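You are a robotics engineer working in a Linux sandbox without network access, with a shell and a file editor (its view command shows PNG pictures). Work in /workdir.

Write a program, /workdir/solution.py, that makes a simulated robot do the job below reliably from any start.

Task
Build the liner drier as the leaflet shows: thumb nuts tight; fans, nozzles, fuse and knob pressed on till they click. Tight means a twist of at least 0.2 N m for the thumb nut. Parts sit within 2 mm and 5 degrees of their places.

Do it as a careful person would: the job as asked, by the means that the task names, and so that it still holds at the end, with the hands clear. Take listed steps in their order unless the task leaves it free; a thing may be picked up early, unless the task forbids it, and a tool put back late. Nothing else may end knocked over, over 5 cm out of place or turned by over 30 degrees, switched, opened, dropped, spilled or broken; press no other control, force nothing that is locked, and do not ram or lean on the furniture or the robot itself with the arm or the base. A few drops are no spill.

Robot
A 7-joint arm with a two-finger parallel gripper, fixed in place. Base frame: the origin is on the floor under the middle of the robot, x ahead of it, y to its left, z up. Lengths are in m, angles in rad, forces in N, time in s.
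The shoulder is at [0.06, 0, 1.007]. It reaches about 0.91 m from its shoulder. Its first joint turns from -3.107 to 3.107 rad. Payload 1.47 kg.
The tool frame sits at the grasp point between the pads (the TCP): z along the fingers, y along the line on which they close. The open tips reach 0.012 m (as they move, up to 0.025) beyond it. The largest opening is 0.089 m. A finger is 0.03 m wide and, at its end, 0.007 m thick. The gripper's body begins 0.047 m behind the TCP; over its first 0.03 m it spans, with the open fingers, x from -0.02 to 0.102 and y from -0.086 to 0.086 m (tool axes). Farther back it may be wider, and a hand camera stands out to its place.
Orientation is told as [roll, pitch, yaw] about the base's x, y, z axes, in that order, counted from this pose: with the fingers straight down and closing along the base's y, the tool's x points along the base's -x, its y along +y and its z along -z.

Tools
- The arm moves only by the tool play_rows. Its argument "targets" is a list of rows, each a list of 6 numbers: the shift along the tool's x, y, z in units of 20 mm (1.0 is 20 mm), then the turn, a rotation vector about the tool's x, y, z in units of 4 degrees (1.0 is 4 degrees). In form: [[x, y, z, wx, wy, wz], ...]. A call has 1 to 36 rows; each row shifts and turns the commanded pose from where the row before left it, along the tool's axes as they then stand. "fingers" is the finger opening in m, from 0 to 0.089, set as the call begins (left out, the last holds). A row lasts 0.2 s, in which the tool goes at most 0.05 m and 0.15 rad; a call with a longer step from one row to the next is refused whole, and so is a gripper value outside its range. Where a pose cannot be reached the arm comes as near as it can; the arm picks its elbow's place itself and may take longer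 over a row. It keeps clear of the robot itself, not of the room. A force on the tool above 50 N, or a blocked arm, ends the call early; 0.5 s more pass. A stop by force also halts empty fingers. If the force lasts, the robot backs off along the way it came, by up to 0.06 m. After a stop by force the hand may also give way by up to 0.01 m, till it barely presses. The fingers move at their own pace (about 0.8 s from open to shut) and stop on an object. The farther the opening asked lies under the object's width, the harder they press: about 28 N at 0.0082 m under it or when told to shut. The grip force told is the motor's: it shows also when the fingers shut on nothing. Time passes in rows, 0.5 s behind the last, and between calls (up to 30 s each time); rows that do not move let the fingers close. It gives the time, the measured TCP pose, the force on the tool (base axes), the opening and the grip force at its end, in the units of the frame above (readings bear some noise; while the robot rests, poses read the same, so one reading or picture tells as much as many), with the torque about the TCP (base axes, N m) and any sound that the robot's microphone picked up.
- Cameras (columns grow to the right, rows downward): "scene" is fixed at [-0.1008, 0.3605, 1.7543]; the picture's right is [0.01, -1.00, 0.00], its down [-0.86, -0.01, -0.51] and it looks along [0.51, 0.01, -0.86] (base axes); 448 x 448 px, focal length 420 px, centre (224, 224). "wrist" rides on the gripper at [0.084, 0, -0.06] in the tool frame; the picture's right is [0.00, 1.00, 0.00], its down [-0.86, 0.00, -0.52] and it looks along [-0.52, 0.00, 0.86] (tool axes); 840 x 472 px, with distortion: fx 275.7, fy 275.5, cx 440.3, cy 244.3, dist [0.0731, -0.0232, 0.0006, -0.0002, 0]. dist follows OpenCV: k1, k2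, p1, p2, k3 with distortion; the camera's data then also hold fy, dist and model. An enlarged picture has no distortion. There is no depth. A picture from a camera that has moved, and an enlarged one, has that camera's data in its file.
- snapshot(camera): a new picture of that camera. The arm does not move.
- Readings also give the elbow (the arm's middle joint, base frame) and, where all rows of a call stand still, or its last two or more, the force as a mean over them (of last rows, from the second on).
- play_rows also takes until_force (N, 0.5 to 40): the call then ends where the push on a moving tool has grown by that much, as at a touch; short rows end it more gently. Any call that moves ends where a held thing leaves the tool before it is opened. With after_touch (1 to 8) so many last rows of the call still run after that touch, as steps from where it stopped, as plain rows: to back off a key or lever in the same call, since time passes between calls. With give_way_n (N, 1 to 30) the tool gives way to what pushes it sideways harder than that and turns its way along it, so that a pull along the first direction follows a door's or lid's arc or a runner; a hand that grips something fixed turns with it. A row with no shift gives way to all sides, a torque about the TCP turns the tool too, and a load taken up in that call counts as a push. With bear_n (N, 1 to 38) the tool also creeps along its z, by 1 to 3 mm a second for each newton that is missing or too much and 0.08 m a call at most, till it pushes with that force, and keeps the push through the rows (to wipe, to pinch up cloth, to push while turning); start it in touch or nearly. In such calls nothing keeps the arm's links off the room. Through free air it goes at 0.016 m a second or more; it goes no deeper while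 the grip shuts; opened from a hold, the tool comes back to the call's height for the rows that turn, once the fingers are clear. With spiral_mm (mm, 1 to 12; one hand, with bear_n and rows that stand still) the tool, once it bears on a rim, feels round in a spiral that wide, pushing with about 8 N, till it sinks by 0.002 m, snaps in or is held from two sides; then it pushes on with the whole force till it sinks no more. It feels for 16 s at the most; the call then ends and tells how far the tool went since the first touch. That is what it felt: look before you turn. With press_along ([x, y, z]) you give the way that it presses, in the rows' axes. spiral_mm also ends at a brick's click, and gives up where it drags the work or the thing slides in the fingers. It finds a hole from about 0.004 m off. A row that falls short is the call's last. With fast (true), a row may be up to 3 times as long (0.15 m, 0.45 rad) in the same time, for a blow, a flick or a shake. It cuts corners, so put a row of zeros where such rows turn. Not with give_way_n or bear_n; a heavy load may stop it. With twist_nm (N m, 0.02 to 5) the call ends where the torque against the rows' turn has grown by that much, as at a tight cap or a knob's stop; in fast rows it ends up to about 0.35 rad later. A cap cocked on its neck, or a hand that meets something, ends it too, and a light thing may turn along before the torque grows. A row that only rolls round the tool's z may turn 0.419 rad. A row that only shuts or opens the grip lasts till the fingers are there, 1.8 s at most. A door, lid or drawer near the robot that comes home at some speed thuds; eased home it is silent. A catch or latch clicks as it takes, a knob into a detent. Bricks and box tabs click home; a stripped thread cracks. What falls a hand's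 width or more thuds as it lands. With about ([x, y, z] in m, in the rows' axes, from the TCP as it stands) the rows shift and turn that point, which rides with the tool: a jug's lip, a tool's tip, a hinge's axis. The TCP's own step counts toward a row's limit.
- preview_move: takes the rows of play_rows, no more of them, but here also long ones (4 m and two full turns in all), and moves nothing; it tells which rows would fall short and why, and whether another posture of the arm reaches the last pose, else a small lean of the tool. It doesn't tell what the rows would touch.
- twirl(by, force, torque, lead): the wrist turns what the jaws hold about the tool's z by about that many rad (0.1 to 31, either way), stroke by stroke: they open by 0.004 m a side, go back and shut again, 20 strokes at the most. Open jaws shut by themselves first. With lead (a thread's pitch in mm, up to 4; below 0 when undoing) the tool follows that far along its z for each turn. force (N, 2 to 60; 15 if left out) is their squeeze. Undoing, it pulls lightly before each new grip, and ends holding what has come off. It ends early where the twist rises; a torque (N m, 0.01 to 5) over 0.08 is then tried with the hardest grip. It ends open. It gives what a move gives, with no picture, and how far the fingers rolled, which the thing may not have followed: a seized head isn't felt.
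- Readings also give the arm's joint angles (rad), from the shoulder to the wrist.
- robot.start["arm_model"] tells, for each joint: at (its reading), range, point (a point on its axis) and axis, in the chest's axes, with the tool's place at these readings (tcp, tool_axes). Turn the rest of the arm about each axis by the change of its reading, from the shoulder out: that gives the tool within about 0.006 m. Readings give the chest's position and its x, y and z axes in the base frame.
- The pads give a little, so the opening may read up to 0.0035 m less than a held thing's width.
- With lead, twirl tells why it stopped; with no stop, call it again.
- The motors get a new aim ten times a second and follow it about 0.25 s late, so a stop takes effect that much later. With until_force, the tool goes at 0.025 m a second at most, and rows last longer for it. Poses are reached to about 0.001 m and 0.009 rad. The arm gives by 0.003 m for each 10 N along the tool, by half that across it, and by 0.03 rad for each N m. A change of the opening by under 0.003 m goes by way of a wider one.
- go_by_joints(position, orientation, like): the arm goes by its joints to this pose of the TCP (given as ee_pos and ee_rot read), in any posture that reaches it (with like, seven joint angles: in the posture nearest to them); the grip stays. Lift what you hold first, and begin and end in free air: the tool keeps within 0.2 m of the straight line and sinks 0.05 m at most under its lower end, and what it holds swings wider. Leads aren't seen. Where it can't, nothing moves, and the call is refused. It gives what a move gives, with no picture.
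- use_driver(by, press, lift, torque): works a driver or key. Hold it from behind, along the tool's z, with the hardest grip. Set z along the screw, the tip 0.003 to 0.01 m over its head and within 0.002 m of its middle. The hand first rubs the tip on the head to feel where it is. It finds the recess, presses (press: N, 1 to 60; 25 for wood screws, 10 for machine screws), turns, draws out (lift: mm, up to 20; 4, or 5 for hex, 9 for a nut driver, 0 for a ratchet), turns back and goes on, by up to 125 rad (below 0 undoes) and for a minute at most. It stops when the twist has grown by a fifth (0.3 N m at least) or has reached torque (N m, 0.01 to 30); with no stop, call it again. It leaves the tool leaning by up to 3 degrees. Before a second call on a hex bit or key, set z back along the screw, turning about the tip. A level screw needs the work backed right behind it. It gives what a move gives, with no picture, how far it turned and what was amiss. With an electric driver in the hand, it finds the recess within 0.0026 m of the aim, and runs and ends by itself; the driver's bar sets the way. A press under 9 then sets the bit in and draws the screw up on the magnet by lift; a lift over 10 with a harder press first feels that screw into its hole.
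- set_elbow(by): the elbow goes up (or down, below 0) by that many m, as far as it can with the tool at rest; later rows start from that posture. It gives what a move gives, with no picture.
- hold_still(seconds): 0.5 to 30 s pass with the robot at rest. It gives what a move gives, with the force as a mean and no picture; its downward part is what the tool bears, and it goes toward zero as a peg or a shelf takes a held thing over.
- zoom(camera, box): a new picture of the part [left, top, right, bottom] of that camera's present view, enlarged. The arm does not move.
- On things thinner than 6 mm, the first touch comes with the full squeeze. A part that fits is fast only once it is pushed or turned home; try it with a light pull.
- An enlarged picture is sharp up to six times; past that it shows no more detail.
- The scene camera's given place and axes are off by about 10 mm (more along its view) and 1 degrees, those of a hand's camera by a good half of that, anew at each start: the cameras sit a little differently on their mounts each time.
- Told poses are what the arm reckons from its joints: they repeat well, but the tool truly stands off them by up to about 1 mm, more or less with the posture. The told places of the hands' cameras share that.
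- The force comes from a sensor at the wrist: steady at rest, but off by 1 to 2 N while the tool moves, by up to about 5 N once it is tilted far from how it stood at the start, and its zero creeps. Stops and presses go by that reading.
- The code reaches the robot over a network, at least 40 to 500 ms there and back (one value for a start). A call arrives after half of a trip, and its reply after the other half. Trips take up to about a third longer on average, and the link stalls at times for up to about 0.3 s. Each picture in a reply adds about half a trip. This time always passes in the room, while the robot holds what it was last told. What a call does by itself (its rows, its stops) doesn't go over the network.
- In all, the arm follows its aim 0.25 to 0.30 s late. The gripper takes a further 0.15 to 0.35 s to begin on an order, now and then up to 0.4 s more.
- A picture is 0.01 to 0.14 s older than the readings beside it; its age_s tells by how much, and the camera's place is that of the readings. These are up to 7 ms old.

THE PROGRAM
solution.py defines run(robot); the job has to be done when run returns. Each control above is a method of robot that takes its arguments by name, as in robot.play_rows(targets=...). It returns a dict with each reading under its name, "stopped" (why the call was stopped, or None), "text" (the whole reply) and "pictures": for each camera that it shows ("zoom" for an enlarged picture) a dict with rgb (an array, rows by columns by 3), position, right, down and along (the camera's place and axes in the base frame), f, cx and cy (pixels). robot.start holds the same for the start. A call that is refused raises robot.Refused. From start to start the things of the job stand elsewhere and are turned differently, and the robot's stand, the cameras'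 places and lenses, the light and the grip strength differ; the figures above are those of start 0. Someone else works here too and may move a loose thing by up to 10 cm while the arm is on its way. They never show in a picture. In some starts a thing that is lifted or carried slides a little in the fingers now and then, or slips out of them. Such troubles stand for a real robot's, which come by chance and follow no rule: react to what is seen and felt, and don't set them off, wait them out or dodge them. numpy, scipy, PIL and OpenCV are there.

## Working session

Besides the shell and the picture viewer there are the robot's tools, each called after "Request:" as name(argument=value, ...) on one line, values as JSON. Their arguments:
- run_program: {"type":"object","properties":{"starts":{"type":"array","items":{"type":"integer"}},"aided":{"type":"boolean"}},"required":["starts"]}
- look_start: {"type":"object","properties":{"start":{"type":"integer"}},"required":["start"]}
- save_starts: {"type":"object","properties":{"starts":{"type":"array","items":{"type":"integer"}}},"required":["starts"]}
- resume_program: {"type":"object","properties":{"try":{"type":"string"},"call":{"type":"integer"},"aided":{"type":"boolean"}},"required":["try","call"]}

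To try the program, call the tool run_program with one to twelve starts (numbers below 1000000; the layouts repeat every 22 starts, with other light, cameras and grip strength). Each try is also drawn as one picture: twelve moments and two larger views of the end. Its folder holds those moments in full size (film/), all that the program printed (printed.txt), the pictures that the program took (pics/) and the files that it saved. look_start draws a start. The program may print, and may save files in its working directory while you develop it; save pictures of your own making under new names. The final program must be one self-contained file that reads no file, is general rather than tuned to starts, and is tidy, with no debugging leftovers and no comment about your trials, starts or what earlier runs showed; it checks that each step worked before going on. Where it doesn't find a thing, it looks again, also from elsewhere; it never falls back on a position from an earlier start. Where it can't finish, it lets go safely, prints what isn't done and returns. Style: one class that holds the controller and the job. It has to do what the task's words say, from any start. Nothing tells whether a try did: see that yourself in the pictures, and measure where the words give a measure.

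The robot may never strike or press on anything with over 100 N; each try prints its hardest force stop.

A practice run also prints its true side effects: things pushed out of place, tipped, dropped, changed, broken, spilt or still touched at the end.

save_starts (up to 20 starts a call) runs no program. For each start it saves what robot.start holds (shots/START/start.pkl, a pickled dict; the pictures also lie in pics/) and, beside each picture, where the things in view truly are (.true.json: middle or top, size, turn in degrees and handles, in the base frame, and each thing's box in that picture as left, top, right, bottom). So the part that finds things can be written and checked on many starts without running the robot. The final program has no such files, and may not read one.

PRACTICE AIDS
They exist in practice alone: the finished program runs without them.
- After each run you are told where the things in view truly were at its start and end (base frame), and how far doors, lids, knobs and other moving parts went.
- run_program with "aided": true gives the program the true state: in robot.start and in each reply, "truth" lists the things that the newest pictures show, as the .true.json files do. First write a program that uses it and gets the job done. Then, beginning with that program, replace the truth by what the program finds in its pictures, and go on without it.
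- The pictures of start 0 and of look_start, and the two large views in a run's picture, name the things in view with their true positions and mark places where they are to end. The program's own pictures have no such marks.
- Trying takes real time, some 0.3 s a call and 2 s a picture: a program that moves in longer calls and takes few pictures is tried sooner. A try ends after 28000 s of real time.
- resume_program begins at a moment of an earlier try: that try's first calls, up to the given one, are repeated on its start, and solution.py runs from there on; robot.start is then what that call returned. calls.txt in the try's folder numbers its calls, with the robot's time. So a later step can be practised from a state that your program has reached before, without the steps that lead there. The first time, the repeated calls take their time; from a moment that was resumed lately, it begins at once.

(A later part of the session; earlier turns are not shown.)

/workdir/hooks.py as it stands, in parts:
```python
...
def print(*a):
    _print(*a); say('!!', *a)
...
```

```bash
cd /workdir && cat src/h_job.py
```

```text
# ---------------------------------------------------------------- the job

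def step(kind, at, height, entry, finish=None, carrier=None, short=0):
    """One line of the leaflet: the part's seat on the base, how far over it the fit begins (mm), how the part is made
    fast, the kind of part that it goes onto, and how far over its seat the fingers leave it to slide or be screwed on."""
    seat = pose(np.r_[at, height] * MM)
    return Record(kind=kind, seat=seat, entry=entry * MM, finish=finish, carrier=carrier, short=short * MM)


def rests_on(job, other):
    return other.kind is job.carrier and norm((other.seat - job.seat)[:2, 3]) < 0.01


STEPS = [*[step(MOTOR, (x, 0), -17.7, 17.7, short=7) for x in WELLS],
         *[step(FAN, (x, 0), 20.3, 12, "click", MOTOR) for x in WELLS],
         *[step(DUCT, (x, 0), 0, 7.8) for x in WELLS],
         step(BAR, (0, 0), 4, 22.2),
         *[step(NUT, (x, 0), 12.8, 13.4, "screw", short=5) for x in STUDS],
         step(KNOB, KNOB_SHAFT, 0.5, 11.6, "click"), step(FUSE, FUSE_HOLE, -16, 16, "click"), step(FILTER, SLOT, -17.7, 17.7),
         *[step(BARREL, (x, 0), 57.5, 8.5, None, DUCT) for x in WELLS],
         *[step(NOZZLE, (x, 0), 85.5, 8.5, "click", BARREL) for x in WELLS]]
SCANS = (np.linspace(-0.43, 0.6, 9), 0.4), (np.linspace(-0.47, 0.68, 12), 0.33)
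LEVEL = 0.01, 0.01, 0.001, 0.004, 0.004, 0.1  # how far the base may lie from where it is sought, as fit() takes it
GIVE = np.array([0.15, 0.15, 0.3]) * MM
NUT_PITCH, NUT_TIGHT, TWIRL_STROKE = 1.0, 0.2, 2.6
NUT_TORQUES = 0.3, 0.26, 0.23, NUT_TIGHT, 0.1  # asked for in turn, as long as the pads slip on the nut
NUT_OPENING, NUT_HOLD = 0.035, 0.0047  # the tips take a nut this far over its underside, so that the fingers pass the ducts
MOVES_PER_STEP = 25


class Builder:
    """The controller and the job. A RuntimeError is a mishap that another attempt may mend; a LookupError ends the job."""

    def __init__(self, robot):
        self.robot, self.fast = robot, False
        self.site = self.maps = self.cast = self.held = self.lost_near = None
        self.loose, self.seated, self.unsure = [], [], []
        self.note(robot.start)
        self.lens = robot.start["pictures"]["wrist"]
        self.mount, self.correction = inv(self.tool) @ make_view(self.lens).told, np.eye(4)

    # -------- moving

    def note(self, reply):
        self.tool = pose(reply["ee_pos"], Rotation.from_euler("xyz", reply["ee_rot"]).as_matrix() @ DOWN)
        self.width, self.force = reply["grip_width"], np.array(reply["wrist_force"])
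        self.elbow, self.wrist_angle = reply["elbow"], reply["joint angles"][6]
        self.fast |= any(sound in str(reply.get("heard")) for sound in ("snap", "click"))
        return reply

    def play(self, path, stride=0.04, **options):
        """Goes through the poses in straight lines, in rows no longer than stride. Tells whether a touch ended that."""
        rows, last = [], self.tool
        for target in path:
            change = np.r_[(target - last)[:3, 3], turn_of(target @ inv(last))]
            count = int(max(norm(change[:3]) / stride, norm(change[3:]) / 0.13) * 0.999) + 1
            for _ in range(count):
                move, last = inv(last) @ nudged(last, change / count), nudged(last, change / count)
                rows.append(np.r_[move[:3, 3] / 0.02, turn_of(move) / rad(4)].tolist())
        for first in range(0, len(rows), 36):
            stopped = self.note(self.robot.play_rows(targets=rows[first:first + 36], **options))["stopped"]
            self.check_hold()
            if stopped and not options.keys() & {"until_force", "bear_n"}:
                self.regain()
                raise RuntimeError(f"the arm was stopped: {stopped}")
            if stopped:
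                return True
        return False

    def settle(self, goal):
        """Takes up the joints' play, to stand as exactly as may be at a pose close by."""
        for _ in range(3):
            if norm((goal - self.tool)[:3, 3]) > 0.0004 or norm(turn_of(goal @ inv(self.tool))) > 0.01:
                self.play([goal], 0.005)

    def set_fingers(self, opening):
        self.note(self.robot.play_rows(targets=[[0] * 6], fingers=min(opening, 0.089)))

    def load_points(self):
        """Points on the hand and on what it holds, in the tool's frame."""
        points = skin(finger_blocks(0.089)[:4] + finger_blocks(0.03)[:2] + hand_blocks(0.089), 0.025)
        return np.vstack([points, carry(inv(self.held.grip), skin_of(self.held.kind.form, 0.008))]) if self.held else points

    def travel(self, goal, opening=None):
        """Takes the tool to a pose, over all that is on the bench. Empty fingers go to the opening on the way."""
        goal, options = within_reach(goal), {} if self.held or opening is None else {"fingers": opening}
        self.play(route(self.maps, self.tool, goal, self.load_points()), **options)
        if posture(self.tool[None]).elbow[0, 2] > self.elbow[2] + 0.012:
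            self.note(self.robot.set_elbow(by=0.15))
        if norm((goal - self.tool)[:3, 3]) > 0.01:
            self.regain()
            raise RuntimeError("the arm didn't get where it was sent")

    def check_hold(self):
        if self.held and self.width < 0.5 * self.held.width:
            self.lost_near, self.held = self.held_body()[1][:3, 3], None
            raise RuntimeError("the part has slipped out of the fingers")

    def regain(self):
        """Lifts the tool gently clear of the bench and takes up the posture that the plans count on."""
        if self.tool[2, 3] < 1.0:
            self.play([within_reach(shifted(self.tool, Z * (1.02 - self.tool[2, 3])))], 0.01, until_force=20)
        terms = arm_terms(self.tool)
        home = tool_from([terms[0], 0.42, 1.08, 0, 0, np.clip(terms[5], -1.5, 1.5)])
        try:
            self.note(self.robot.go_by_joints(position=home[:3, 3].tolist(), like=np.array(elbow_up_joints(home)).tolist(),
                                              orientation=Rotation.from_matrix(home[:3, :3] @ DOWN).as_euler("xyz").tolist()))
        except self.robot.Refused:
            self.note(self.robot.set_elbow(by=0.3))

    # -------- taking pictures

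    def look(self, points):
        """An enlarged picture from the hand camera that takes in the points."""
        lens, local = self.lens, carry(inv(self.tool @ self.mount @ self.correction), points)
        flat = np.clip(local[:, :2] / np.maximum(local[:, 2:], 0.01), -1.5, 1.5)
        square = np.sum(flat ** 2, axis=1, keepdims=True)
        pixels = flat * (1 + lens["dist"][0] * square + lens["dist"][1] * square ** 2) * lens["f"] + [lens["cx"], lens["cy"]]
        size = np.array(lens["rgb"].shape[1::-1])
        low, high = np.clip(pixels.min(axis=0), 0, size), np.clip(pixels.max(axis=0), 0, size)
        half = size / 2 * max(np.max((high - low) / size), 1 / 6)
        middle = np.clip((low + high) / 2, half, size - half)
        box = np.rint(np.r_[middle - half, middle + half]).astype(int).tolist()
        picture = self.robot.zoom(camera="wrist", box=box)["pictures"]["zoom"]
        view = make_view(picture, [(shape(*finger_blocks(self.width)), self.tool)])
        view.camera, view.cast = view.told @ self.correction, self.cast
        return view

    def look_at(self, bodies, margin):
        points = np.vstack([carry(place, skin_of(form, 0.008)) for form, place in bodies])
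        return self.look(np.vstack([points + axis * margin for axis in (X, -X, Y, -Y)]))

    def look_around(self, point, radius):
        return self.look(point + heading(np.arange(12) * np.pi / 6) * radius)

    def viewpoints(self, target, distance, slants):
        """Tool poses that the arm can take and that show the target from this far, and their lines of sight."""
        axes = np.array([tool_from([bearing(target), 1, 0, x, -y, roll])[:3, :3] for y in (-0.3, 0, 0.2, 0.4, 0.6, 0.8)
                         for x in (-0.3, 0, 0.3) for roll in np.linspace(-2.4, 2.4, 17)] * len(slants))
        slants = np.repeat(slants, len(axes) // len(slants))
        sights = axes[:, :, 2] * np.cos(slants)[:, None] - axes[:, :, 0] * np.sin(slants)[:, None]
        tools = np.array(list(map(pose, target - distance * sights - axes @ self.mount[:3, 3], axes)))
        arm = posture(tools)
        good = (arm.spare > 0.015) & (arm.span > 0.27) & (np.abs(arm.roll) < ROLL_LIMIT) & (arm.twist < 0.9) & (arm.bend > 0.3)
        good &= norm(tools[:, :2, 3] - SHOULDER[:2], axis=1) > 0.24
        good &= headroom(self.maps.wide, self.maps.bench, tools, self.load_points()) > 0.03
        return tools[good], sights[good]

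    def effort(self, tools):
        return 0.5 * Rotation.from_matrix(self.tool[:3, :3].T @ tools[:, :3, :3]).magnitude() + angle_between(tools[:, :3, 2], -Z)

    def circle_over(self, target, distance, count):
        """Takes the camera to so many places from which it sees the target, each from another side, and yields at each."""
        (tools, sights), used = self.viewpoints(target, distance, (0.15, 0.35)), []
        for _ in range(count if len(tools) else 0):
            cost = 0.3 * self.effort(tools) + 2 * np.abs(angle_between(sights, -Z) - 0.3 * bool(used))
            choice = (cost + sum(3 * np.maximum(0.45 - angle_between(sights, sight), 0) for sight in used)).argmin()
            used.append(sights[choice])
            self.travel(tools[choice], 0.089)
            yield

    def scan(self, stations, distance):
        """Views from above of the bench's whole length."""
        views, bench = [], self.maps.bench
        for station in stations[::-1] if carry(inv(bench), self.tool[:3, 3])[0] > 0 else stations:
            tools, sights = self.viewpoints(carry(bench, X * station), distance, (0.1, 0.22))
            if len(tools):
                cost = 2 * angle_between(sights, -Z) - 3 * np.abs(tools[:, :3, 1] @ bench[:3, 1]) + 0.3 * self.effort(tools)
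                self.travel(tools[cost.argmin()], 0.089)
                views.append(self.look(carry(bench, X * station + np.array([X * 0.15, -X * 0.15, Y * 0.27, -Y * 0.27]))))
        return views

    def views_of_work(self, count):
        """Views from so many sides of the base and what is built on it."""
        bodies = self.built(self.site.base) + [(SLAB, self.site.base)]
        return [self.look_at(bodies, 0.02) for _ in self.circle_over(self.site.base[:3, 3], 0.3, count)]

    # -------- keeping track of things

    def calibrate(self, base, scan):
        """Finds out how the camera sits on the hand, from views of the base with the hand turned four ways."""
        views, self.correction = [], np.eye(4)
        for roll, lean, slant in ((2.2, 0, 0.4), (0.8, 0.45, 0.45), (-0.8, 0, 0.4), (-2.2, 0.3, 0.4)):
            tools, _ = self.viewpoints(base[:3, 3], 0.25, (slant,))
            if len(tools):
                terms = np.array([arm_terms(tool) for tool in tools])
                self.travel(tools[(np.abs(terms[:, 5] - roll) + 2 * norm(terms[:, 3:5] - [0, -lean], axis=1)).argmin()])
                views.append(self.look(carry(base, np.array([[x, y, 0] for x in (-0.125, 0.125) for y in (-0.06, 0.06)]))))
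        result = camera_error(views + showing(scan, base, 2), base)
        self.correction = result.error
        for view in scan:
            view.camera = view.told @ self.correction
        return result

    def survey(self):
        """Finds the bench, the base and the parts."""
        bench = find_bench(make_view(self.robot.start["pictures"]["scene"]))
        if bench is None:
            self.regain()
            bench = find_bench(make_view(self.robot.snapshot(camera="scene")["pictures"]["scene"]))
        if bench is None:
            raise LookupError("the bench with the parts isn't to be seen")
        back = np.arange(MAP_SIZE[1], dtype=np.float32) * CELL + MAP_CORNER[1]
        self.maps = Record(bench=bench, wide=np.tile(np.clip(BENCH_TOP + (back - 0.17) * 2.5, 0.86, 1.1), (MAP_SIZE[0], 1)))
        self.regain()
        for stations, distance in SCANS:
            self.correction = np.eye(4)
            views = self.scan(stations, distance)
            self.cast = np.median([cast_of(view.rgb) for view in views], axis=0)
            for view in views:
                view.cast = self.cast
            base = find_base(views, bench)
            result = base and self.calibrate(base.pose, views)
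            if result and result.views >= 3:
                self.site = survey_site(views, bench)
                stand_base(self.site, result.base)
                self.review(views)
                return self.search()
        raise LookupError("the drier's base isn't to be found")

    def bodies(self, apart_from=None):
        """The loose and the seated parts as (shape, pose)."""
        return [(part.kind.form, part.pose) for part in self.loose if part is not apart_from] + self.built(self.site.base)

    def built(self, base, apart_from=None):
        return [(job.kind.form, base @ job.seat) for job in self.seated if job is not apart_from]

    def remap(self):
        stand_base(self.site, self.site.base)
        self.maps = obstacles(self.site, self.bodies())

    def missing(self):
        known = [part.kind for part in self.loose + self.seated + [self.held] if part]
        return {kind.name: kind.count - sum(other is kind for other in known) for kind in KINDS}

    def all_found(self):
        return not any(count for name, count in self.missing().items() if name != RING.name)

    def review(self, views, around=None):
        """Strikes off the loose parts that the views show to be gone, and looks in them for all that are missing."""
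        site = self.site
        for part in list(self.loose):
            form, screens = part.kind.form, self.bodies(part) + [(SLAB, site.base), *site.tall]
            clear = [view for view in views if inside(view, project(view, carry(part.pose, skin_of(form, 0.008)))[0]).all()
                     and len(visible_edges(form, part.pose, view, screens)) > 0.4 * len(form.edges)]
            fits = [fit(form, part.pose, [view], (1.5, 0.8, 0.5), (0.002,) * 3 + (0.1,) * 3, screens) for view in clear]
            if fits and max(result.share for result in fits) < 0.27:
                self.forget(part)
        area = (-0.5, 0.75), (-0.22, 0.3)
        if around is not None:
            area = [(middle - 0.22, middle + 0.22) for middle in carry(inv(site.bench), around)[:2]]
        if any(self.missing().values()):
            self.loose += find_parts(site, views, self.missing(), self.bodies(), shifted(site.bench, Z * 0.004), *area)
        if not self.all_found() and len(views) > 1:
            wanted = {**self.missing(), RING.name: 0}
            self.loose += find_parts(site, views, wanted, self.bodies(), site.base, (-0.15, 0.15), (-0.085, 0.085))
        self.remap()

    def forget(self, part):
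        self.loose = [other for other in self.loose if other is not part]
        self.lost_near = part.pose[:3, 3]

    def seek_astray(self, views, level, rows):
< truncated lines 264-405 >
...])], 0.004, until_force=8)
            self.forget(part)
            self.play([shifted(self.tool, Z * 0.003 - plan.way * 0.005), shifted(self.tool, Z * HOVER - plan.way * 0.005)], 0.015)

    def pick(self, plan):
        """Takes the part up as planned, unless what it sees on the way calls for another plan."""
        part, variant = plan.part, inv(plan.part.pose) @ plan.start

        def grasp():
            """The planned grip on the part as it now shows: if need be, raised or drawn in a little, or not turned along."""
            tool, planned = part.pose @ variant @ plan.grip, plan.start @ plan.grip
            frames = [tool[:3, :3], planned[:3, :3]][:1 + (norm(turn_of(tool @ inv(planned))) < rad(6))]
            tools = np.array([pose(tool[:3, 3] + Z * up - heading(bearing(tool[:3, 3])) * back, axes)
                              for axes in frames for back in (0, 0.0015, 0.003) for up in (0, 0.001, 0.002)])
            return next(iter(tools[np.isfinite(strain(plan.maps, pose(Z * 0.0005) @ tools, plan.width, plan.opening))]), None)

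        view = self.approach(part, plan.start @ plan.grip, plan.opening)
        if not view or grasp() is None:
            return
        self.play([grasp() @ pose(-Z * HOVER)], 0.025)
        tool = grasp() if self.locate(part, [view, self.look_at([(part.kind.form, part.pose)], 0.012)]) else None
        if tool is None:
            return
        touched = self.play([tool @ pose(-Z * 0.004)], 0.005, until_force=5) or self.play([tool], 0.001, until_force=5)
        self.forget(part)
        if not touched or norm((tool - self.tool)[:3, 3]) < 0.002:
            self.set_fingers(0)
        if abs(self.width - plan.width + 0.001) > (0.008 if plan.loose else 0.0035):
            self.set_fingers(plan.opening)
            self.withdraw()
            raise RuntimeError("the fingers didn't close on the part")
        offset = inv(part.pose @ variant @ plan.grip) @ self.tool
        offset[1, 3] = 0
        self.held = Record(kind=part.kind, grip=plan.grip @ offset, width=plan.width, exact=not plan.loose, known=False, tries=0)
        self.maps, self.lost_near = plan.maps, None
        self.play([shifted(self.tool, Z * 0.01), shifted(self.tool, Z * HOVER)], 0.015)
        self.measure_grip()

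    def choose_goal(self, job, seat_too):
        """The best goal for the part as it is now held, and whether that is its seat."""
        held, seat = self.held, self.site.base @ shifted(job.seat, Z * job.short)
        for goals, _ in islice(stages(self.site, self.maps, held.kind, self.held_body()[1], seat), 0 if seat_too else 1, None):
            for lift in (0.001, 0.003 if goals.final else 0.005):
                eased = Record(**{**vars(goals), "poses": pose(Z * lift) @ goals.poses, "steepest": goals.steepest + rad(3)})
                costs, ends = best_goals(self.maps, eased, held.grip[None], held.width)
                if np.isfinite(costs[0]):
                    return shifted(ends[0], -Z * (lift if goals.final else 0.001)), goals.final
        spot = next(iter(free_spots(self.site, self.maps, 1)), self.tool[:3, 3])
        place = turn(Z * (bearing(spot) - bearing(self.tool[:3, 3]))) @ self.held_body()[1][:3, :3]
        return rested(self.site, held.kind.form, pose(spot - place @ held.kind.form.middle, place)), False

    def unload(self, idle):
        """Backs off till the arm no longer presses."""
        for _ in range(2):
            push = (self.force - idle) @ self.tool[:3, :3]
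            if norm(push) > 2.5:
                self.play([self.tool @ pose(push * GIVE)])

    def let_go(self):
        opening, self.held = max(self.width, self.held.width) + 2 * FINGER_GAP, None
        for _ in range(3):
            if self.width < min(opening, 0.089) - 0.003:
                self.set_fingers(opening)

    def withdraw(self):
        self.play([self.tool @ pose(-Z * 0.01), self.tool @ pose(-Z * HOVER)], 0.015)

    def put_down(self, goal):
        """Sets the held part down on the bench."""
        held = self.held
        self.travel(shifted(goal, Z * (0.03 if held.known else 0.06)) @ held.grip)
        self.measure_grip()
        tool, idle = goal @ held.grip, self.force
        if norm(turn_of(tool @ inv(self.tool))) > 0.3:
            raise RuntimeError("the part has swung in the fingers")
        if not self.play([shifted(tool, Z * 0.004)], 0.004, until_force=4):
            self.play([shifted(tool, -Z * 0.001)], 0.001, until_force=3)
        self.unload(idle)
        self.loose.append(Record(kind=held.kind, pose=rested(self.site, held.kind.form, squared(held.kind, self.held_body()[1]))))
        self.let_go()
        self.remap()
        self.withdraw()

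    # -------- building parts in

    def line_up(self, job, local):
        """Looks at the held part and at its goal on the base, and gives the goal's pose as it shows from here."""
        form, base = self.held.kind.form, self.site.base
        at_entry = form, shifted(base @ local, Z * (job.entry - job.short))
        views = [self.look_at([(SLAB, base)], 0.005), self.look_at([self.held_body(), at_entry], 0.008)]
        self.measure_grip(views[1])
        base = self.measure_base(views, self.held_body())
        goal = base @ local
        for other in self.seated:
            if rests_on(job, other):
                hold, screens = (0.001, 0.001, 1e-4, 0.003, 0.003, 0.01), [self.held_body(), (SLAB, base)]
                seen = fit(other.kind.form, base @ other.seat, views, (1, 0.5, 0.25), hold, screens)
                goal = shifted(goal, (seen.pose[:3, 3] - goal[:3, 3]) * [1, 1, 0])
        return goal

    def press(self, force, **options):
        """Bears straight down with this force."""
        self.play([self.tool] * 8, bear_n=force, press_along=(-self.tool[2, :3]).tolist(), **options)

    def insert(self, job, goal):
        """Brings the held part into its fit, and presses it if it is to click. Tells whether it is in far enough to be let go."""
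        held, local, entry = self.held, inv(self.site.base) @ goal, job.entry - job.short
        sunk = -headroom(self.maps.near, self.site.bench, goal[None], skin_of(held.kind.form, 0.004))[0]
        clear = max(entry + 0.02, sunk + 0.012)
        held.tries, self.fast = held.tries + 1, False
        self.travel(shifted(goal, Z * clear) @ held.grip)
        goal = self.line_up(job, local)
        tool = goal @ held.grip
        cost = strain(self.maps, shifted(tool, Z * 0.004)[None], held.width, round(held.width + 2 * FINGER_GAP, 3))[0]
        if not held.known or np.isinf(cost) or norm(turn_of(tool @ inv(self.tool))) > 0.1:
            return False

        def gap():
            return (self.held_body()[1] - goal)[2, 3]

        self.play([shifted(tool, Z * clear)])
        idle = self.force
        if not self.play([shifted(tool, Z * (entry + 0.002))], 0.004, until_force=4):
            self.settle(shifted(tool, Z * (entry + 0.002)))
            beyond = 0 if job.kind is MOTOR else 0.006 if job.kind is NUT else 0.003
            self.play([shifted(tool, -Z * beyond)], 0.001, until_force=4)
        if abs(gap() - entry) < 0.004:
            self.press(8, spiral_mm=3)
        if abs(gap()) > 0.003 and not self.fast:
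            self.measure_grip()
        if job.finish == "click" and (self.fast or gap() < entry - 0.003):
            for force in (8, 12, 16):
                self.press(force, give_way_n=2)
                if self.fast:
                    break
            else:
                self.measure_grip()
        self.unload(idle)
        upside_down = job.kind is NUT and gap() < -0.003  # it looks the same either way up, but then its thread doesn't catch
        if not upside_down and (self.fast or gap() < (entry - 0.003 if job.finish == "click" else max(0.003, entry - 0.008))):
            return True
        self.play([shifted(self.tool, Z * (max(entry - gap(), 0) + 0.005))], 0.005)
        if upside_down:
            held.grip = turned_over(NUT) @ held.grip
        return False

    def come_over(self, point, opening):
        """Takes the upright hand to where its finger tips stand a little over the point. Gives the pose that has them at it."""
        terms = arm_terms(pose(point + Z * tip_reach(opening), DOWN))
        tools = np.array([tool_from([*terms[:3], 0, 0, roll]) for roll in np.linspace(-2.4, 2.4, 17)])
        tool = tools[(np.minimum(strain(self.maps, tools, opening, opening), 9) + 0.1 * self.effort(tools)).argmin()]
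        self.travel(shifted(tool, Z * 0.03), opening)
        return tool

    def twist(self, torque):
        """Turns the nut between the fingers till it bears this torque, and notes if it does. Tells whether the pads
        slipped on it short of that, which shows in strokes that end early."""
        for _ in range(4):
            reply = self.note(self.robot.twirl(by=30, force=15, torque=torque, lead=NUT_PITCH))
            self.fast = "torque asked for" in str(reply["stopped"])
            if reply["stopped"] or reply["fingers rolled"] < TWIRL_STROKE * (reply["strokes"] - 1):
                return not reply["stopped"]
        return False

    def screw(self):
        """Screws the nut between the fingers tight, then lifts the hand and turns the wrist back from its end."""
        for torque in NUT_TORQUES:
            if not self.twist(torque):
                break
        if self.fast and torque < NUT_TIGHT:
            self.unsure.append(NUT.name)
        if self.width < NUT_OPENING - 0.003:
            self.set_fingers(NUT_OPENING)
        self.withdraw()
        self.play([self.tool @ pose(axes=turn(Z * (np.clip(self.wrist_angle, -2, 2) - self.wrist_angle)))])

    def make_fast(self, job, place):
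        """For a part that sits in its fit but isn't fast: screws it on once more, or presses it home with the finger tips."""
        if job.finish == "screw":
            self.play([self.come_over(place[:3, 3] + Z * NUT_HOLD, NUT_OPENING)], 0.004, until_force=4)
            self.screw()
        else:
            tool, idle = self.come_over(place[:3, 3] + Z * job.kind.form.high[2], 0), self.force
            self.play([shifted(tool, -Z * 0.003)], 0.002, until_force=4)
            for force in (12, 20, 28):
                if not self.fast:
                    self.press(force)
            self.unload(idle)
            self.withdraw()

    def finish(self, job):
        """Deals with a part that has left the fingers at its seat, and tells whether the step is done.
        A part that isn't home and can't be made fast counts as loose again."""
        for chance in (True, True, False):
            seen = self.check_seat(job)
            sure = self.fast or not job.finish
            if seen.home and not sure and job.kind is NUT and not chance:
                seen.pose = seen.pose @ turned_over(NUT)
            elif seen.home and (sure or not chance) or self.fast and job.finish == "click":
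                self.seated.append(job)
                self.unsure += [] if sure else [job.kind.name]
                self.lost_near = None
                self.remap()
                return True
            if not (chance and job.finish and seen.entered):
                break
            self.make_fast(job, seen.pose)
        if seen.share > 0.4:
            self.loose.append(seen)
            self.lost_near = None
        self.remap()
        return False

    def attempt(self, job):
        """One move toward getting a step done. Tells whether it is done."""
        if not self.held:
            at_seat = self.lost_near is not None and norm((self.lost_near - carry(self.site.base, job.seat[:3, 3]))[:2]) < 0.015
            if at_seat and self.missing()[job.kind.name] and self.finish(job):
                return True
            if self.lost_near is not None:
                self.search()
            if not any(part.kind is job.kind for part in self.loose):
                raise LookupError(f"no {job.kind.name} is to be found")
            self.fast, plan = False, self.plan(job)
            if plan:
                self.pick(plan)
            else:
                self.shove(job)
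        if not self.held:
            return False
        goal, final = self.choose_goal(job, self.held.known and self.held.tries < 3)
        if not final:
            self.put_down(goal)
        if not final or not self.insert(job, goal):
            return False
        self.lost_near = self.held_body()[1][:3, 3]
        self.let_go()
        if job.finish == "screw":
            upright = swing(self.tool[:3, 2], -Z) @ self.tool[:3, :3]
            self.settle(pose(self.lost_near + Z * (NUT_HOLD + tip_reach(NUT_OPENING)), upright))
            self.screw()
        else:
            self.withdraw()
        return self.finish(job)

    def do(self, job):
        if self.missing()[job.kind.name]:
            self.lost_near = carry(self.site.base, job.seat[:3, 3])
        for _ in range(MOVES_PER_STEP):
            try:
                if self.attempt(job):
                    return
            except (RuntimeError, self.robot.Refused) as mishap:
                print(f"{job.kind.name}: {mishap}")
        raise LookupError(f"the {job.kind.name} wouldn't go into its place")

    def undone(self):
        return [job for job in STEPS if not any(job is other for other in self.seated)]

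    def check_work(self):
        """Strikes off the steps whose parts no longer sit in their places. One that is in place vouches for those under it."""
        views = self.views_of_work(2)
        for job in self.seated[::-1]:
            covered = job.kind is FAN or any(rests_on(other, job) for other in self.seated)
            if not covered and not self.inspect(job, views, [job.seat]).home and not self.check_seat(job).home:
                self.seated = [other for other in self.seated if other is not job]

    def stand_clear(self):
        """Sets down what is still in the fingers, and lifts the hand away from the work."""
        for _ in range(3):
            try:
                if self.held:
                    self.put_down(self.choose_goal(self.undone()[0], False)[0])
                return self.regain()
            except (RuntimeError, self.robot.Refused) as mishap:
                print(f"standing clear: {mishap}")

    def build(self):
        try:
            self.survey()
            for _ in range(2):
                if self.undone():
                    for job in self.undone():
                        self.do(job)
                    self.check_work()
        except (LookupError, RuntimeError, self.robot.Refused) as trouble:
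            print(f"Stopped: {trouble}.")
        self.stand_clear()
        undone = [job.kind.name for job in self.undone()]
        print(f"Not in place: {', '.join(undone)}." if undone else "All parts of the liner drier are in place.")
        if self.unsure:
            print(f"In place, but not heard to click or felt to be tight: {', '.join(self.unsure)}.")


def run(robot):
    Builder(robot).build()
```

```bash
cd /workdir && sed -n 262,408p src/h_job.py
```

```text
    def seek_astray(self, views, level, rows):
        for kind in KINDS:
            sought = views and kind is not RING and self.missing()[kind.name]
            part = sought and find_astray(self.site, kind, views, self.bodies(), level, rows)
            if part:
                self.loose.append(part)
                self.remap()

    def search(self):
        """Looks for the missing parts: from three sides where one was last seen, then on the base, then all over the bench."""
        if self.lost_near is not None and not self.all_found():
            views, around = [], np.r_[self.lost_near[:2], BENCH_TOP]
            for _ in self.circle_over(around, 0.33, 3):
                views.append(self.look_around(around, 0.17))
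                if len(views) > 1:
                    self.review(views, around)
                if self.all_found():
                    break
            self.seek_astray(views, pose(around - Z * 0.008, self.site.bench[:3, :3]), (-0.12, -0.04, 0.04, 0.12))
            if not self.all_found():
                self.seek_astray(self.views_of_work(3), self.site.base, (-0.04, 0.04))
        for stations, distance in SCANS:
            if not self.all_found():
                self.review(self.scan(stations, distance))
        self.lost_near = None

    def locate(self, part, views):
        """Measures a loose part again, and forgets it if it isn't there. Tells whether it lies about as it was thought to."""
        form, middle, screens = part.kind.form, pose(part.kind.form.middle), self.bodies(part) + [(SLAB, self.site.base)]
        leans = tilts([15, 30], 30) if part.kind.round else [turn(part.pose[:3, 0] * angle) for angle in rad([-25, -12, 12, 25])]
        guesses = [nudged(part.pose @ middle, np.r_[0, 0, 0, turn_of(lean)]) @ inv(middle) for lean in leans]
        guesses = [rested(self.site, form, guess) for guess in guesses]
        seen = best_fit(self.site, part.kind, [part.pose] + guesses * (len(views) == 1), views, screens, 3)
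        if seen.share < 0.3 or distance(part.kind, seen.pose, part.pose) > 0.002:
            near = fit(form, part.pose, views, (1, 0.5, 0.3), (0.001,) * 3 + (0.03,) * 3, screens)
            seen = near if near.share > max(seen.share, 0.45) else seen
        if part.kind.round:
            seen.pose[:3, :3] = swing(part.pose[:3, 2], seen.pose[:3, 2]) @ part.pose[:3, :3]
        same = seen.share > 0.3 and distance(part.kind, seen.pose, part.pose) < 0.006
        if same or seen.share > 0.45:
            part.pose = seen.pose
        else:
            self.forget(part)
        if not same:
            self.remap()
        return same

    def held_body(self):
        return self.held.kind.form, self.tool @ inv(self.held.grip)

    def measure_grip(self, view=None):
        """Measures how the held part sits in the fingers, in which it may have slid or swung."""
        held, view = self.held, view or self.look_at([self.held_body()], 0.012)
        screens = view.screens + [(SLAB, self.site.base)] + self.built(self.site.base)
        screens = [(screen, inv(self.tool) @ at) for screen, at in screens]
        view = Record(**{**vars(view), "camera": inv(self.tool) @ view.camera, "screens": screens})
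        seen = fit_held(held.kind.form, inv(held.grip), view, held.width, -self.tool[2, :3], held.exact)
        held.grip, held.known = inv(seen.pose), held.exact or seen.share > 0.36
        return seen

    def measure_base(self, views, body):
        """The base's pose as the views show it past this body. If it has been moved, the maps follow."""
        seen = fit(BASE, self.site.base, views, (2, 1, 0.5, 0.25), LEVEL, self.bodies() + [body])
        if seen.share < 0.3:
            self.refind_base()
            raise RuntimeError("the base wasn't where it was thought to be")
        if norm(carry(seen.pose, SLAB.edges[:, :3]) - carry(self.site.base, SLAB.edges[:, :3]), axis=1).max() > 0.003:
            self.site.base = seen.pose
            self.remap()
        return seen.pose

    def refind_base(self):
        middle = self.site.base[:3, 3]
        views = [self.look_around(middle, 0.25) for _ in self.circle_over(middle, 0.38, 3)]
        fits = [fit(BASE, place, views, (6, 3, 1.5, 0.8, 0.5), LEVEL, self.built(place))
                for place in [self.site.base] + base_guesses(views, self.site.bench)]
        seen = max(fits, key=lambda result: result.share)
        if seen.share > 0.3:
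            self.site.base = seen.pose
            self.remap()

    def inspect(self, job, views, guesses):
        """The step's part as the views show it near its seat, with whether it has entered its fit and whether it is home."""
        base = self.measure_base(views, (job.kind.form, self.site.base @ job.seat))
        screens, hold = self.built(base, job) + [(SLAB, base)], (0.001, 0.001, 0.005, 0.05, 0.05, 0.05)
        fits = [fit(job.kind.form, base @ guess, views, (3, 1.5, 0.8, 0.4, 0.2), hold, screens) for guess in guesses]
        seen = max(fits, key=lambda result: result.share * (1.15 if result is fits[0] else 1))
        error, share = inv(base @ job.seat) @ seen.pose, seen.share * colour_match(job.kind, seen.pose, views, screens)
        lean, aside, height = angle_between(error[:3, 2], Z), norm(error[:2, 3]), error[2, 3]
        return Record(kind=job.kind, pose=seen.pose, share=share,
                      home=share > 0.35 and max(aside, height, -0.6 * height) < 0.0025 and lean < rad(5),
                      entered=share > 0.35 and aside < 0.003 and height < job.entry - 0.002 and lean < rad(9))

    def check_seat(self, job):
        """Looks whether the step's part sits in its place: from where the hand is, and then from two more sides."""
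        def pictures():
            base = self.site.base
            return [self.look_at([(SLAB, base)], 0.005), self.look_at([(job.kind.form, base @ job.seat)], 0.015)]

        seen = self.inspect(job, pictures(), [job.seat])
        if not seen.home:
            views = [view for _ in self.circle_over(carry(self.site.base, job.seat[:3, 3]), 0.25, 2) for view in pictures()]
            guesses = [shifted(job.seat, Z * job.entry * share) @ pose(axes=lean)
                       for share in (0, 0.5, 1) for lean in tilts([0, 12], 18)]
            seen = self.inspect(job, views, guesses)
        return seen

    # -------- handling loose parts

    def plan(self, job):
        """The part to take for this step and the way to move it, or None if none can be gripped where it lies."""
        parts = [part for part in self.loose if part.kind is job.kind]
        maps = [obstacles(self.site, self.bodies(part)) for part in parts]
        seat = self.site.base @ shifted(job.seat, Z * job.short)
        for choices in zip_longest(*[stages(self.site, others, job.kind, part.pose, seat) for part, others in zip(parts, maps)]):
            plans = [(best_transfer(others, job.kind, part.pose, *choice), part, others)
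                     for part, others, choice in zip(parts, maps, choices) if choice]
            plans = [Record(**vars(plan), part=part, maps=others) for plan, part, others in plans if plan]
            if plans:
                return min(plans, key=lambda plan: plan.cost)
        return None

    def approach(self, part, tool, opening):
        """Goes to a pose short of the tool's, and looks whether the part and those round it lie as they did.
        Gives the close view if they do."""
        self.travel(tool @ pose(-Z * 0.11), opening)
        self.review([self.look_around(part.pose[:3, 3], 0.14)], part.pose[:3, 3])
        view = self.lost_near is None and self.look_at([(part.kind.form, part.pose)], 0.012)
        return view and self.locate(part, [view]) and view

    def shove(self, job):
        """Pushes a part with the shut finger tips to where it can be gripped."""
        for part in self.loose:
            plan = part.kind is job.kind and best_shove(self.site, obstacles(self.site, self.bodies(part)), part.kind, part.pose)
            if plan:
                break
        else:
            raise LookupError(f"the {job.kind.name} can't be reached")
        if self.approach(part, plan.start, 0):
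            self.play([shifted(plan.start, Z * 0.03)], 0.025)
            if self.play([plan.start], 0.003, until_force=4):
                self.play([shifted(self.tool, Z * 0.002)])
            self.play([shifted(self.tool, (plan.end - plan.start)[:3, 3])], 0.004, until_force=8)
            self.forget(part)
            self.play([shifted(self.tool, Z * 0.003 - plan.way * 0.005), shifted(self.tool, Z * HOVER - plan.way * 0.005)], 0.015)
```

```bash
cd /workdir && cat solution.py | tail -40; ls runs | tail -14; ./R 028_start60 392 412 80
```

```text
import numpy as np
def run(robot):
    def show(tag, r):
        print(tag, np.round(np.array(r['ee_pos'])*1000,1), 'w%.1f' % (r['grip_width']*1000), 'G%.1f' % r['grasp_force'], 'F', r['wrist_force'], 'T', r['wrist_torque'], (r['stopped'] or '')[:60], r.get('heard') or '')
        return r
    def call(tag, rows, **k): return show(tag, robot.play_rows(targets=rows, **k))
    print(robot.start['text'][-200:]); show('start', robot.start)
    for i in range(5): call('up', [[0,0,-0.05,0,0,0]])
    call('down', [[0,0,0.05,0,0,0]]*8, until_force=4)
    for f in (8, 12): call('press', [[0]*6]*8, bear_n=f, give_way_n=2)
    for i in range(5): call('up', [[0,0,-0.05,0,0,0]])
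026_start53
026_start55
026_start56
026_start57
027_start41
028_start45
028_start47
028_start49
028_start54
028_start55
028_start58
028_start59
028_start60
029_start60
#393 play_ n14 p[514.9 253.4 845.4] F[-0.2 -0.3 0.7] w26.4 G28 t1049.5
   grip share 0.70 [-0.2 -0.3 -0. ] [-0.7 0. 0. ]
   base [-0.28 -1.08 -0.31] [0.1 0.1 0. ]
   seat [-1.1 0.13 -0.46] [0.1 -0.1 0. ] tool at seat [514.53 253.32 811.77]
#396 play_ n1 p[514.1 253.5 842.2] F[0. 0. 0.4] w26.4 G28 t1051.6
#397 play_ until_force=4 n5 p[514.9 253.7 824.8] F[0. -0.2 -0.3] w26.4 G28 t1053.2
#398 play_ n1 p[515.3 253.1 826.4] F[-0.1 -0.4 -0.2] w26.4 G28 t1054.0
#399 play_ n1 p[513.9 253.4 825. ] F[-0.4 -0.2 0.1] w26.4 G28 t1054.9
#400 play_ n1 p[514. 253.4 825.1] F[-0.2 -0.1 0.2] w26.4 G27 t1055.7
#401 play_ until_force=4 n17 p[514.2 253.4 810.1] F[0.9 0.5 -1.5] w26.4 G28 mF |row 17: touch|{'heard': 'snap'} t1059.8
#402 play_ bear_n=8 give_way_n=2 n8 p[514.2 253.4 810.1] F[-1.5 0.1 9.1] w26.4 G28 mF[-1.96, -0.6, 7.61]  t1062.1
#403 play_ n1 p[514. 253.3 810.1] F[1.1 1.6 3.9] w26.4 G28 mF ||{'heard': 'pop'} t1062.9
#404 play_ n1 p[513.7 253.1 810.1] F[2.3 0.9 2.6] w26.4 G28 t1063.7
#405 play_ fingers=0.0354 n1 p[511.9 253.4 809.6] F[-1. 1.2 3. ] w35.6 G0 t1065.0
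#406 play_ n4 p[512. 252. 857.7] F[-0.1 -0.2 -0.2] w35.2 G0 t1066.4
   base [-0.03 -0.59 0.17] [0.1 0.1 0. ]
   inspect HOME knob share 0.64 [-0.5 -0.7 -0.2] tilt 0.2
   === step 10 fuse call 408 cpu 94
   plan 1.06 final grip [3. 0. 42.] [0. 0. 0.] r0.72 lean 0
#409 play_ fingers=0.027 n26 p[495.3 553.4 892.2] F[-0.2 0. 0.1] w27.2 G0 t1073.4
   locate share 0.72 [-0.44 -0.55 -0.01] [-0. 0. 0.] tilt 0.0
#412 play_ n3 p[502.7 562.3 834.4] F[-0.4 -0.3 0.7] w27.2 G0 t1075.4
   locate share 0.73 [-0.05 -0.18 -0.01] [0. -0. -0.] tilt 0.0
```

```bash
cd /workdir && grep -n "pop" runs/028_start60/full.txt | head; cat runs/029_start60/printed.txt | head -40; grep -n "^ *40[0-6]" runs/028_start60/calls.txt | cut -c1-300
```

```text
419:#403 play_ n1 p[514. 253.3 810.1] F[1.1 1.6 3.9] w26.4 G28 mF ||{'heard': 'pop'} t1062.9 T[ 0.04 -0.01 -0.01] q[ 0.22  0.39  0.3   2.04 -0.17  0.73 -0.04]
.035]
elbow: [0.211, 0.0501, 1.2591]
joints allow a turn about the tool's z of: [3.316, -3.491]
chest position: [0.0001, -0.0002, 1.007]
chest axes: [[1.0, 0.0, 0.0], [0.0, 1.0, 0.0], [0.0, 0.0, 1.0]]
start [513.6 253.  810.3] w26.4 G27.8 F [2.3, 0.9, 2.6] T [0.02, -0.02, 0.0]  
up [513.5 253.  810.4] w26.0 G28.0 F [3.6, 1.6, 0.5] T [0.06, -0.07, 0.0]  
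up [513.5 253.  810.5] w26.0 G27.9 F [4.3, 2.0, -1.1] T [0.1, -0.12, -0.01]  
up [513.7 252.9 812.1] w26.0 G27.9 F [4.4, 1.9, -1.1] T [0.1, -0.08, -0.01]  
up [513.6 252.9 812.2] w26.0 G28.1 F [4.5, 2.0, -1.5] T [0.1, -0.1, -0.01]  
up [513.3 253.1 812.7] w26.0 G28.2 F [4.8, 2.1, -2.0] T [0.1, -0.11, -0.02]  
down [513.4 253.  810.7] w26.0 G28.1 F [2.7, 0.8, -0.4] T [0.14, -0.05, -0.01] stopped in row 7: the force on the tool changed by as much a 
press [513.6 253.1 810.6] w26.0 G28.2 F [-0.2, 0.6, 8.3] T [0.04, -0.06, -0.03]  
press [513.6 253.1 810.5] w26.0 G27.7 F [-2.0, -0.7, 12.0] T [0.05, -0.02, -0.04]  
up [513.6 253.1 810.6] w26.0 G28.3 F [-1.1, 0.1, 10.2] T [0.05, -0.07, -0.05]  
up [513.6 253.1 810.6] w26.0 G28.1 F [-0.4, 0.8, 8.3] T [0.02, -0.1, -0.03]  
up [513.6 253.1 810.6] w26.0 G28.0 F [0.5, 1.4, 6.5] T [0.01, -0.12, -0.04]  
up [513.6 253.1 810.6] w26.0 G27.7 F [1.5, 1.8, 4.9] T [0.01, -0.11, 0.0]  
up [513.6 253.  810.6] w26.0 G27.7 F [2.3, 2.3, 2.9] T [0.05, -0.13, 0.02]  
400:400 1055.7 s play_rows
401:401 1059.8 s play_rows
402:402 1062.1 s play_rows
403:403 1062.9 s play_rows
404:404 1063.7 s play_rows
405:405 1065.0 s play_rows
406:406 1066.4 s play_rows
```

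```bash
cd /workdir && cat > solution.py <<'EOF'
import numpy as np
def run(robot):
    def show(tag, r):
        print(tag, np.round(np.array(r['ee_pos'])*1000,1), 'w%.1f' % (r['grip_width']*1000), 'G%.1f' % r['grasp_force'], 'F', r['wrist_force'], 'T', r['wrist_torque'], (r['stopped'] or '')[:60], r.get('heard') or '')
        return r
    def call(tag, rows, **k): return show(tag, robot.play_rows(targets=rows, **k))
    show('start', robot.start)
    for i in range(9): call('up', [[0,0,-0.05,0,0,0]])
    call('down', [[0,0,0.05,0,0,0]]*12, until_force=4)
    for f in (8, 12): call('press', [[0]*6]*8, bear_n=f, give_way_n=2)
    for i in range(12): call('up', [[0,0,-0.05,0,0,0]])
    call('down', [[0,0,0.05,0,0,0]]*15, until_force=4)
    for f in (8, 12): call('press', [[0]*6]*8, bear_n=f, give_way_n=2)
    call('open', [[0]*6], fingers=0.036)
    call('up', [[0,0,-0.5,0,0,0]]*4)
EOF
```

```text
(no output)
```

Request:
resume_program(try="028_start60", call=404)

```text
start 60: the program ran to its end; ended at 1098 s after 29 calls; force stops 0; side effects: none; picture: runs/030_start60/film.png
truly, at the start (base frame, m): liner drier base middle [0.537, 0.325, 0.775], turned -45.0 degrees; fan motor middle [0.434, 0.16, 0.765], turned 165.0 degrees; air duct middle [0.34, 0.295, 0.773], turned 41.0 degrees; heater barrel middle [0.372, 0.491, 0.766], turned 128.0 degrees; fan motor middle [0.729, 0.308, 0.765], turned -50.0 degrees; air duct middle [0.742, 0.166, 0.781], turned 169.0 degrees; heater barrel middle [0.577, 0.051, 0.763], turned -164.0 degrees; clamp bar middle [0.843, -0.064, 0.749], turned -72.0 degrees; air filter middle [0.224, 0.472, 0.754], turned -45.0 degrees; fan middle [0.587, 0.467, 0.748], turned -40.0 degrees; nozzle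 middle [0.388, 0.634, 0.782], turned -5.0 degrees; thumb nut middle [0.719, 0.394, 0.746], turned 74.0 degrees; fan middle [0.496, 0.132, 0.748], turned 119.0 degrees; nozzle middle [0.901, 0.057, 0.779], turned 50.0 degrees; thumb nut middle [0.736, -0.129, 0.746], turned 119.0 degrees; timer knob middle [0.718, 0.013, 0.756], turned -67.0 degrees
truly, at the end (base frame, m): liner drier base middle [0.537, 0.325, 0.775], turned -45.0 degrees; air duct middle [0.467, 0.395, 0.818], turned 31.0 degrees; heater barrel middle [0.372, 0.491, 0.766], turned 128.0 degrees; air duct middle [0.608, 0.254, 0.818], turned 172.0 degrees; heater barrel middle [0.577, 0.051, 0.763], turned -164.0 degrees; clamp bar middle [0.536, 0.325, 0.793], turned 135.0 degrees; air filter middle [0.224, 0.472, 0.754], turned -45.0 degrees; fan middle [0.607, 0.254, 0.813], turned 89.0 degrees; thumb nut middle [0.555, 0.306, 0.804], turned 32.0 degrees; nozzle middle [0.901, 0.057, 0.779], turned 50.0 degrees; thumb nut middle [0.518, 0.343, 0.804], turned 139.0 degrees; timer knob middle [0.52, 0.259, 0.794], turned 52.0 degrees; fuse carrier middle [0.504, 0.562, 0.755], turned 136.0 degrees; beige parts board middle [0.739, 0.095, 0.744], turned -45.0 degrees; spindle thumb nut middle [0.834, 0.339, 0.849], turned -45.0 degrees; clamp flange middle [0.834, 0.339, 0.837], turned -45.0 degrees
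tart [513.6 253.  810.3] w26.4 G27.8 F [2.3, 0.9, 2.6] T [0.02, -0.02, 0.0]  
up [513.5 253.  810.4] w26.0 G28.0 F [3.6, 1.6, 0.5] T [0.06, -0.07, 0.0]  
up [513.5 253.  810.5] w26.0 G27.9 F [4.3, 2.0, -1.1] T [0.1, -0.12, -0.01]  
up [513.7 252.9 812.1] w26.0 G27.9 F [4.4, 1.9, -1.1] T [0.1, -0.08, -0.01]  
up [513.6 252.9 812.2] w26.0 G28.1 F [4.5, 2.0, -1.5] T [0.1, -0.1, -0.01]  
up [513.3 253.1 812.7] w26.0 G28.2 F [4.8, 2.1, -2.0] T [0.1, -0.11, -0.02]  
up [513.5 253.1 814. ] w26.0 G27.8 F [4.9, 2.0, -2.0] T [0.12, -0.09, -0.01]  
up [513.6 252.9 814.5] w26.0 G28.0 F [4.9, 2.1, -2.2] T [0.12, -0.08, -0.01]  
up [513.5 253.1 816.2] w26.0 G27.6 F [5.0, 2.3, -1.7] T [0.1, -0.1, -0.02]  
up [513.6 253.1 816.6] w26.0 G27.8 F [4.6, 2.2, -1.7] T [0.1, -0.14, -0.02]  
down [513.2 252.7 811.9] w26.0 G28.1 F [2.4, 0.8, 0.3] T [0.09, -0.05, -0.01] stopped in row 11: the force on the tool changed by as much  
press [513.8 253.1 810.2] w26.0 G28.3 F [-0.6, -0.5, 7.4] T [-0.04, -0.03, -0.02]  snap
press [513.8 253.  810.2] w26.0 G27.9 F [-1.1, 0.3, 11.8] T [-0.09, 0.06, -0.03]  
up [513.8 253.  810.2] w26.0 G27.7 F [-0.6, -0.1, 10.2] T [0.07, -0.02, -0.03]  
up [513.8 253.  810.2] w26.0 G28.2 F [-0.6, 0.1, 10.0] T [0.05, -0.04, -0.02]  
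up [513.8 253.  810.2] w26.0 G27.8 F [0.5, 0.7, 8.1] T [0.06, -0.03, -0.03]  
up [513.8 253.  810.2] w26.0 G27.8 F [1.1, 1.1, 6.2] T [0.08, -0.08, -0.03]  
up [513.8 253.  810.2] w26.0 G27.7 F [2.1, 1.7, 4.3] T [0.07, -0.09, -0.03]  
up [513.8 253.  810.2] w26.0 G27.5 F [3.0, 2.2, 2.3] T [0.09, -0.11, -0.02]  
up [513.8 253.  810.2] w26.0 G27.2 F [3.6, 2.8, 0.5] T [0.1, -0.15, -0.02]  
up [513.8 253.  810.2] w26.0 G28.2 F [4.7, 3.5, -1.4] T [0.08, -0.15, -0.02]  
up [513.8 253.1 810.2] w26.0 G27.8 F [5.4, 4.0, -3.4] T [0.02, -0.27, -0.04]  
up [513.8 253.1 810.2] w26.0 G28.1 F [6.3, 4.5, -5.3] T [0.05, -0.28, -0.03]  
up [513.3 252.7 813. ] w26.0 G27.9 F [3.5, 3.0, -1.2] T [0.05, -0.11, 0.0]  pop
up [513.2 252.8 814.6] w26.0 G27.9 F [5.3, 2.7, -2.2] T [0.06, -0.12, -0.01]  
down [513.5 253.  810.4] w26.0 G27.5 F [4.2, 1.9, -2.3] T [0.03, -0.11, 0.0] stopped in row 8: the force on the tool changed by as much a snap
press [513.5 253.  810.3] w26.0 G27.9 F [0.1, 0.6, 8.4] T [0.13, -0.09, -0.01]  
press [513.5 253.  810.3] w26.0 G27.5 F [-1.9, -0.5, 12.3] T [0.06, -0.1, -0.01]  
open [513.3 253.  810.1] w36.4 G0.0 F [-0.4, -0.4, -0.1] T [0.08, -0.07, 0.0]  
up [512.1 251.2 844.4] w36.4 G0.2 F [-0.5, 0.2, 0.0] T [-0.03, -0.07, 0.01]
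```

```bash
cd /workdir && cat runs/*/full.txt 2>/dev/null | grep -o "'heard': [^}]*}" | sort | uniq -c; grep -h "too hard" runs/*/full.txt | cut -c1-260 | head; head -20 src/a_geo.py; cat hooks.py | head -70
```

```text
      1 'heard': 'pop'}
      8 'heard': 'snap', 'hardest press of base, trunk or arm so far': '45 N', 'stops so far': '4, the hardest at 50 N'}
      2 'heard': 'snap', 'stopped in row 16': "the force on the tool changed by as much as was asked; the commanded pose now lies on the row's line, as far along as the tool got"}
      2 'heard': 'snap', 'stopped in row 5': 'it sank and bears again, or is held from two sides; the commanded pose is now the measured one'}
    209 'heard': 'snap'}
      8 'heard': 'thud'}
#257 twirl by=30 force=15 torque=0.3 lead=1 n0 p[519.5 342.9 827.2] F[-0.3 0.3 -0.5] w40.4 G0 mF[-0.47, 0.17, -0.26] |it turns too hard, or the strokes slip, at about 0.27 N m|{'fingers rolled': 2.443, 'strokes': 3} t615.5 T[-0.05 -0.05 -0.01] q[ 1.02  0.54 -0
"""Builds the liner drier as its leaflet shows.

Every part is known by its shape. The program finds the parts by fitting these shapes to the edges in
the hand camera's pictures, plans each grip against a height map of the bench, measures the part again
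in the fingers, sets it in its place by feel and checks it there before it goes on.
"""
from functools import lru_cache
from itertools import islice, product, zip_longest
from types import SimpleNamespace as Record

import cv2
import numpy as np
from scipy import ndimage
from scipy.optimize import least_squares
from scipy.spatial.transform import Rotation

MM = 1e-3
X, Y, Z = np.eye(3)
inv, norm, rad = np.linalg.inv, np.linalg.norm, np.radians



# ======== DEV HOOKS
import pickle, time, os, sys
from PIL import Image
np.set_printoptions(precision=2, suppress=True, linewidth=200)
exec(open('/workdir/opts.py').read())
def mm(v): return (np.array(v) * 1000).round(2)
_print = print
def print(*a):
    _print(*a); say('!!', *a)
class Proxy:
    def __init__(s, r, n=0): s.r, s.n, s.start, s.Refused = r, n, r.start, r.Refused
    def __getattr__(s, name):
        def call(**k):
            s.n += 1
            rep = getattr(s.r, name)(**k)
            if rep.get('time_s', 0) > 2600: say('DEV TIME LIMIT'); raise SystemExit_()
            if name not in ('zoom', 'snapshot'):
                extra = {a: b for a, b in rep.items() if a not in ('stopped', 'text', 'time_s', 'ee_pos', 'ee_rot', 'wrist_force', 'wrist_torque', 'grip_width', 'grasp_force', 'joint angles', 'elbow', 'chest position', 'chest axes', 'pictures', 'truth', 'mean force', *[a for a in rep if a.startswith(('stopped in', 'hardest press', 'stops so far', 'the tool went'))], "joints allow a turn about the tool's z of")}
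                opts = ' '.join('%s=%.3g' % (a, b) for a, b in k.items() if np.isscalar(b))
                loose = [l for l in rep['text'].split('\n') if l.split(':')[0] not in rep and not l.startswith('stopped') and l.strip()]
                key = name == 'twirl' or 'bear_n' in k or (extra and name != 'set_elbow') or rep['stopped'] or loose
                line = '#%d %s %s n%d p%s F%s w%.1f G%.0f' % (s.n, name[:5], opts, len(k.get('targets', ())), mm(rep['ee_pos']).round(1), np.array(rep['wrist_force']), rep['grip_width'] * 1000, rep['grasp_force'])
                if key: line += ' mF%s |%s|%s|%s' % (rep.get('mean force', ''), (rep['stopped'] or '').split('; the comm')[0].replace('stopped in ', '').replace('the force on the tool changed by as much as was asked', 'touch'), extra or '', loose or '')
                if key and not (name == 'play_rows' and 'until_force' in k and 'heard' not in rep and 'touch' in line): LOG.write(squeeze(line) + '\n'); LOG.flush()
                FULL.write(squeeze(line) + ' t%.1f T%s q%s\n' % (rep['time_s'], np.array(rep['wrist_torque']), np.array(rep['joint angles']))); FULL.flush()
            return rep
        return call
LOG, FULL = open('log.txt', 'w'), open('full.txt', 'w')
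import re
def squeeze(t): return re.sub(r'\|+$', '', re.sub(r'\[ +', '[', re.sub(r' +', ' ', t))).replace('it sank and bears again, or is held from two sides', 'sank')
def say(*a):
    t = squeeze(' '.join(map(str, a)))
    LOG.write(t + '\n'); LOG.flush(); FULL.write('   ' + t + '\n')
def rel(a, b):
    d = inv(a) @ b
    return '%s %s' % (mm(d[:3, 3]), np.degrees(turn_of(d)).round(1))
def wrap_method(name, before=None, after=None):
    f = getattr(Builder, name)
    def g(self, *a, **k):
        c = before(self, *a, **k) if before else None
        r = f(self, *a, **k)
        if after: after(self, r, c, *a, **k)
        return r
    setattr(Builder, name, g)
def overlay(self, view, bodies, tag):
    im = view.rgb.copy()
    for form, place in bodies:
        e = visible_edges(form, place, view)
        for p in project(view, carry(place, e[:, :3]))[0]: cv2.circle(im, (int(p[0] * 16), int(p[1] * 16)), 20, (255, 0, 255), -1, cv2.LINE_AA, 4)
    Image.fromarray(im).save('o%04d_%s.jpg' % (self.robot.n, tag), quality=88)
exec(open('/workdir/hooks2.py').read())
KN = {k.name: k for k in KINDS}
def freeze(self, i):
    st = dict(tall=[p for f, p in self.site.tall], i=i, n=self.robot.n, lens=self.lens, mount=self.mount, correction=self.correction, cast=self.cast,
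              site=(self.site.bench, self.site.bare_floor.astype(np.float16) * 0 if 0 else self.site.bare_floor, self.site.bare_fixed, self.site.base),
              loose=[(p.kind.name, p.pose) for p in self.loose], seated=len(self.seated))
    import gzip
    pickle.dump(st, gzip.open('state%02d.pkl' % i, 'wb', 1))
def thaw(robot, path):
    import gzip
    st = pickle.load(gzip.open(path))
    robot.start = dict(robot.start, pictures=dict(wrist=st['lens']))
    if 'ee_pos' not in robot.start: robot.start.update(robot.r.hold_still(seconds=0.5), pictures=dict(wrist=st['lens'])); robot.n += 1
    b = Builder(robot); b.mount, b.correction, b.cast = st['mount'], st['correction'], st['cast']
    b.site = Record(bench=st['site'][0], bare_floor=st['site'][1], bare_fixed=st['site'][2]); stand_base(b.site, st['site'][3]); b.site.tall = [(f, p) for (f, _), p in zip((LEAFLET, POLISHER), st.get('tall', []))]
    b.loose = [Record(kind=KN[k], pose=p, share=0) for k, p in st['loose']]; b.seated = STEPS[:st['i']]
    b.remap(); robot.n += st['n']
    return b, st['i']
```

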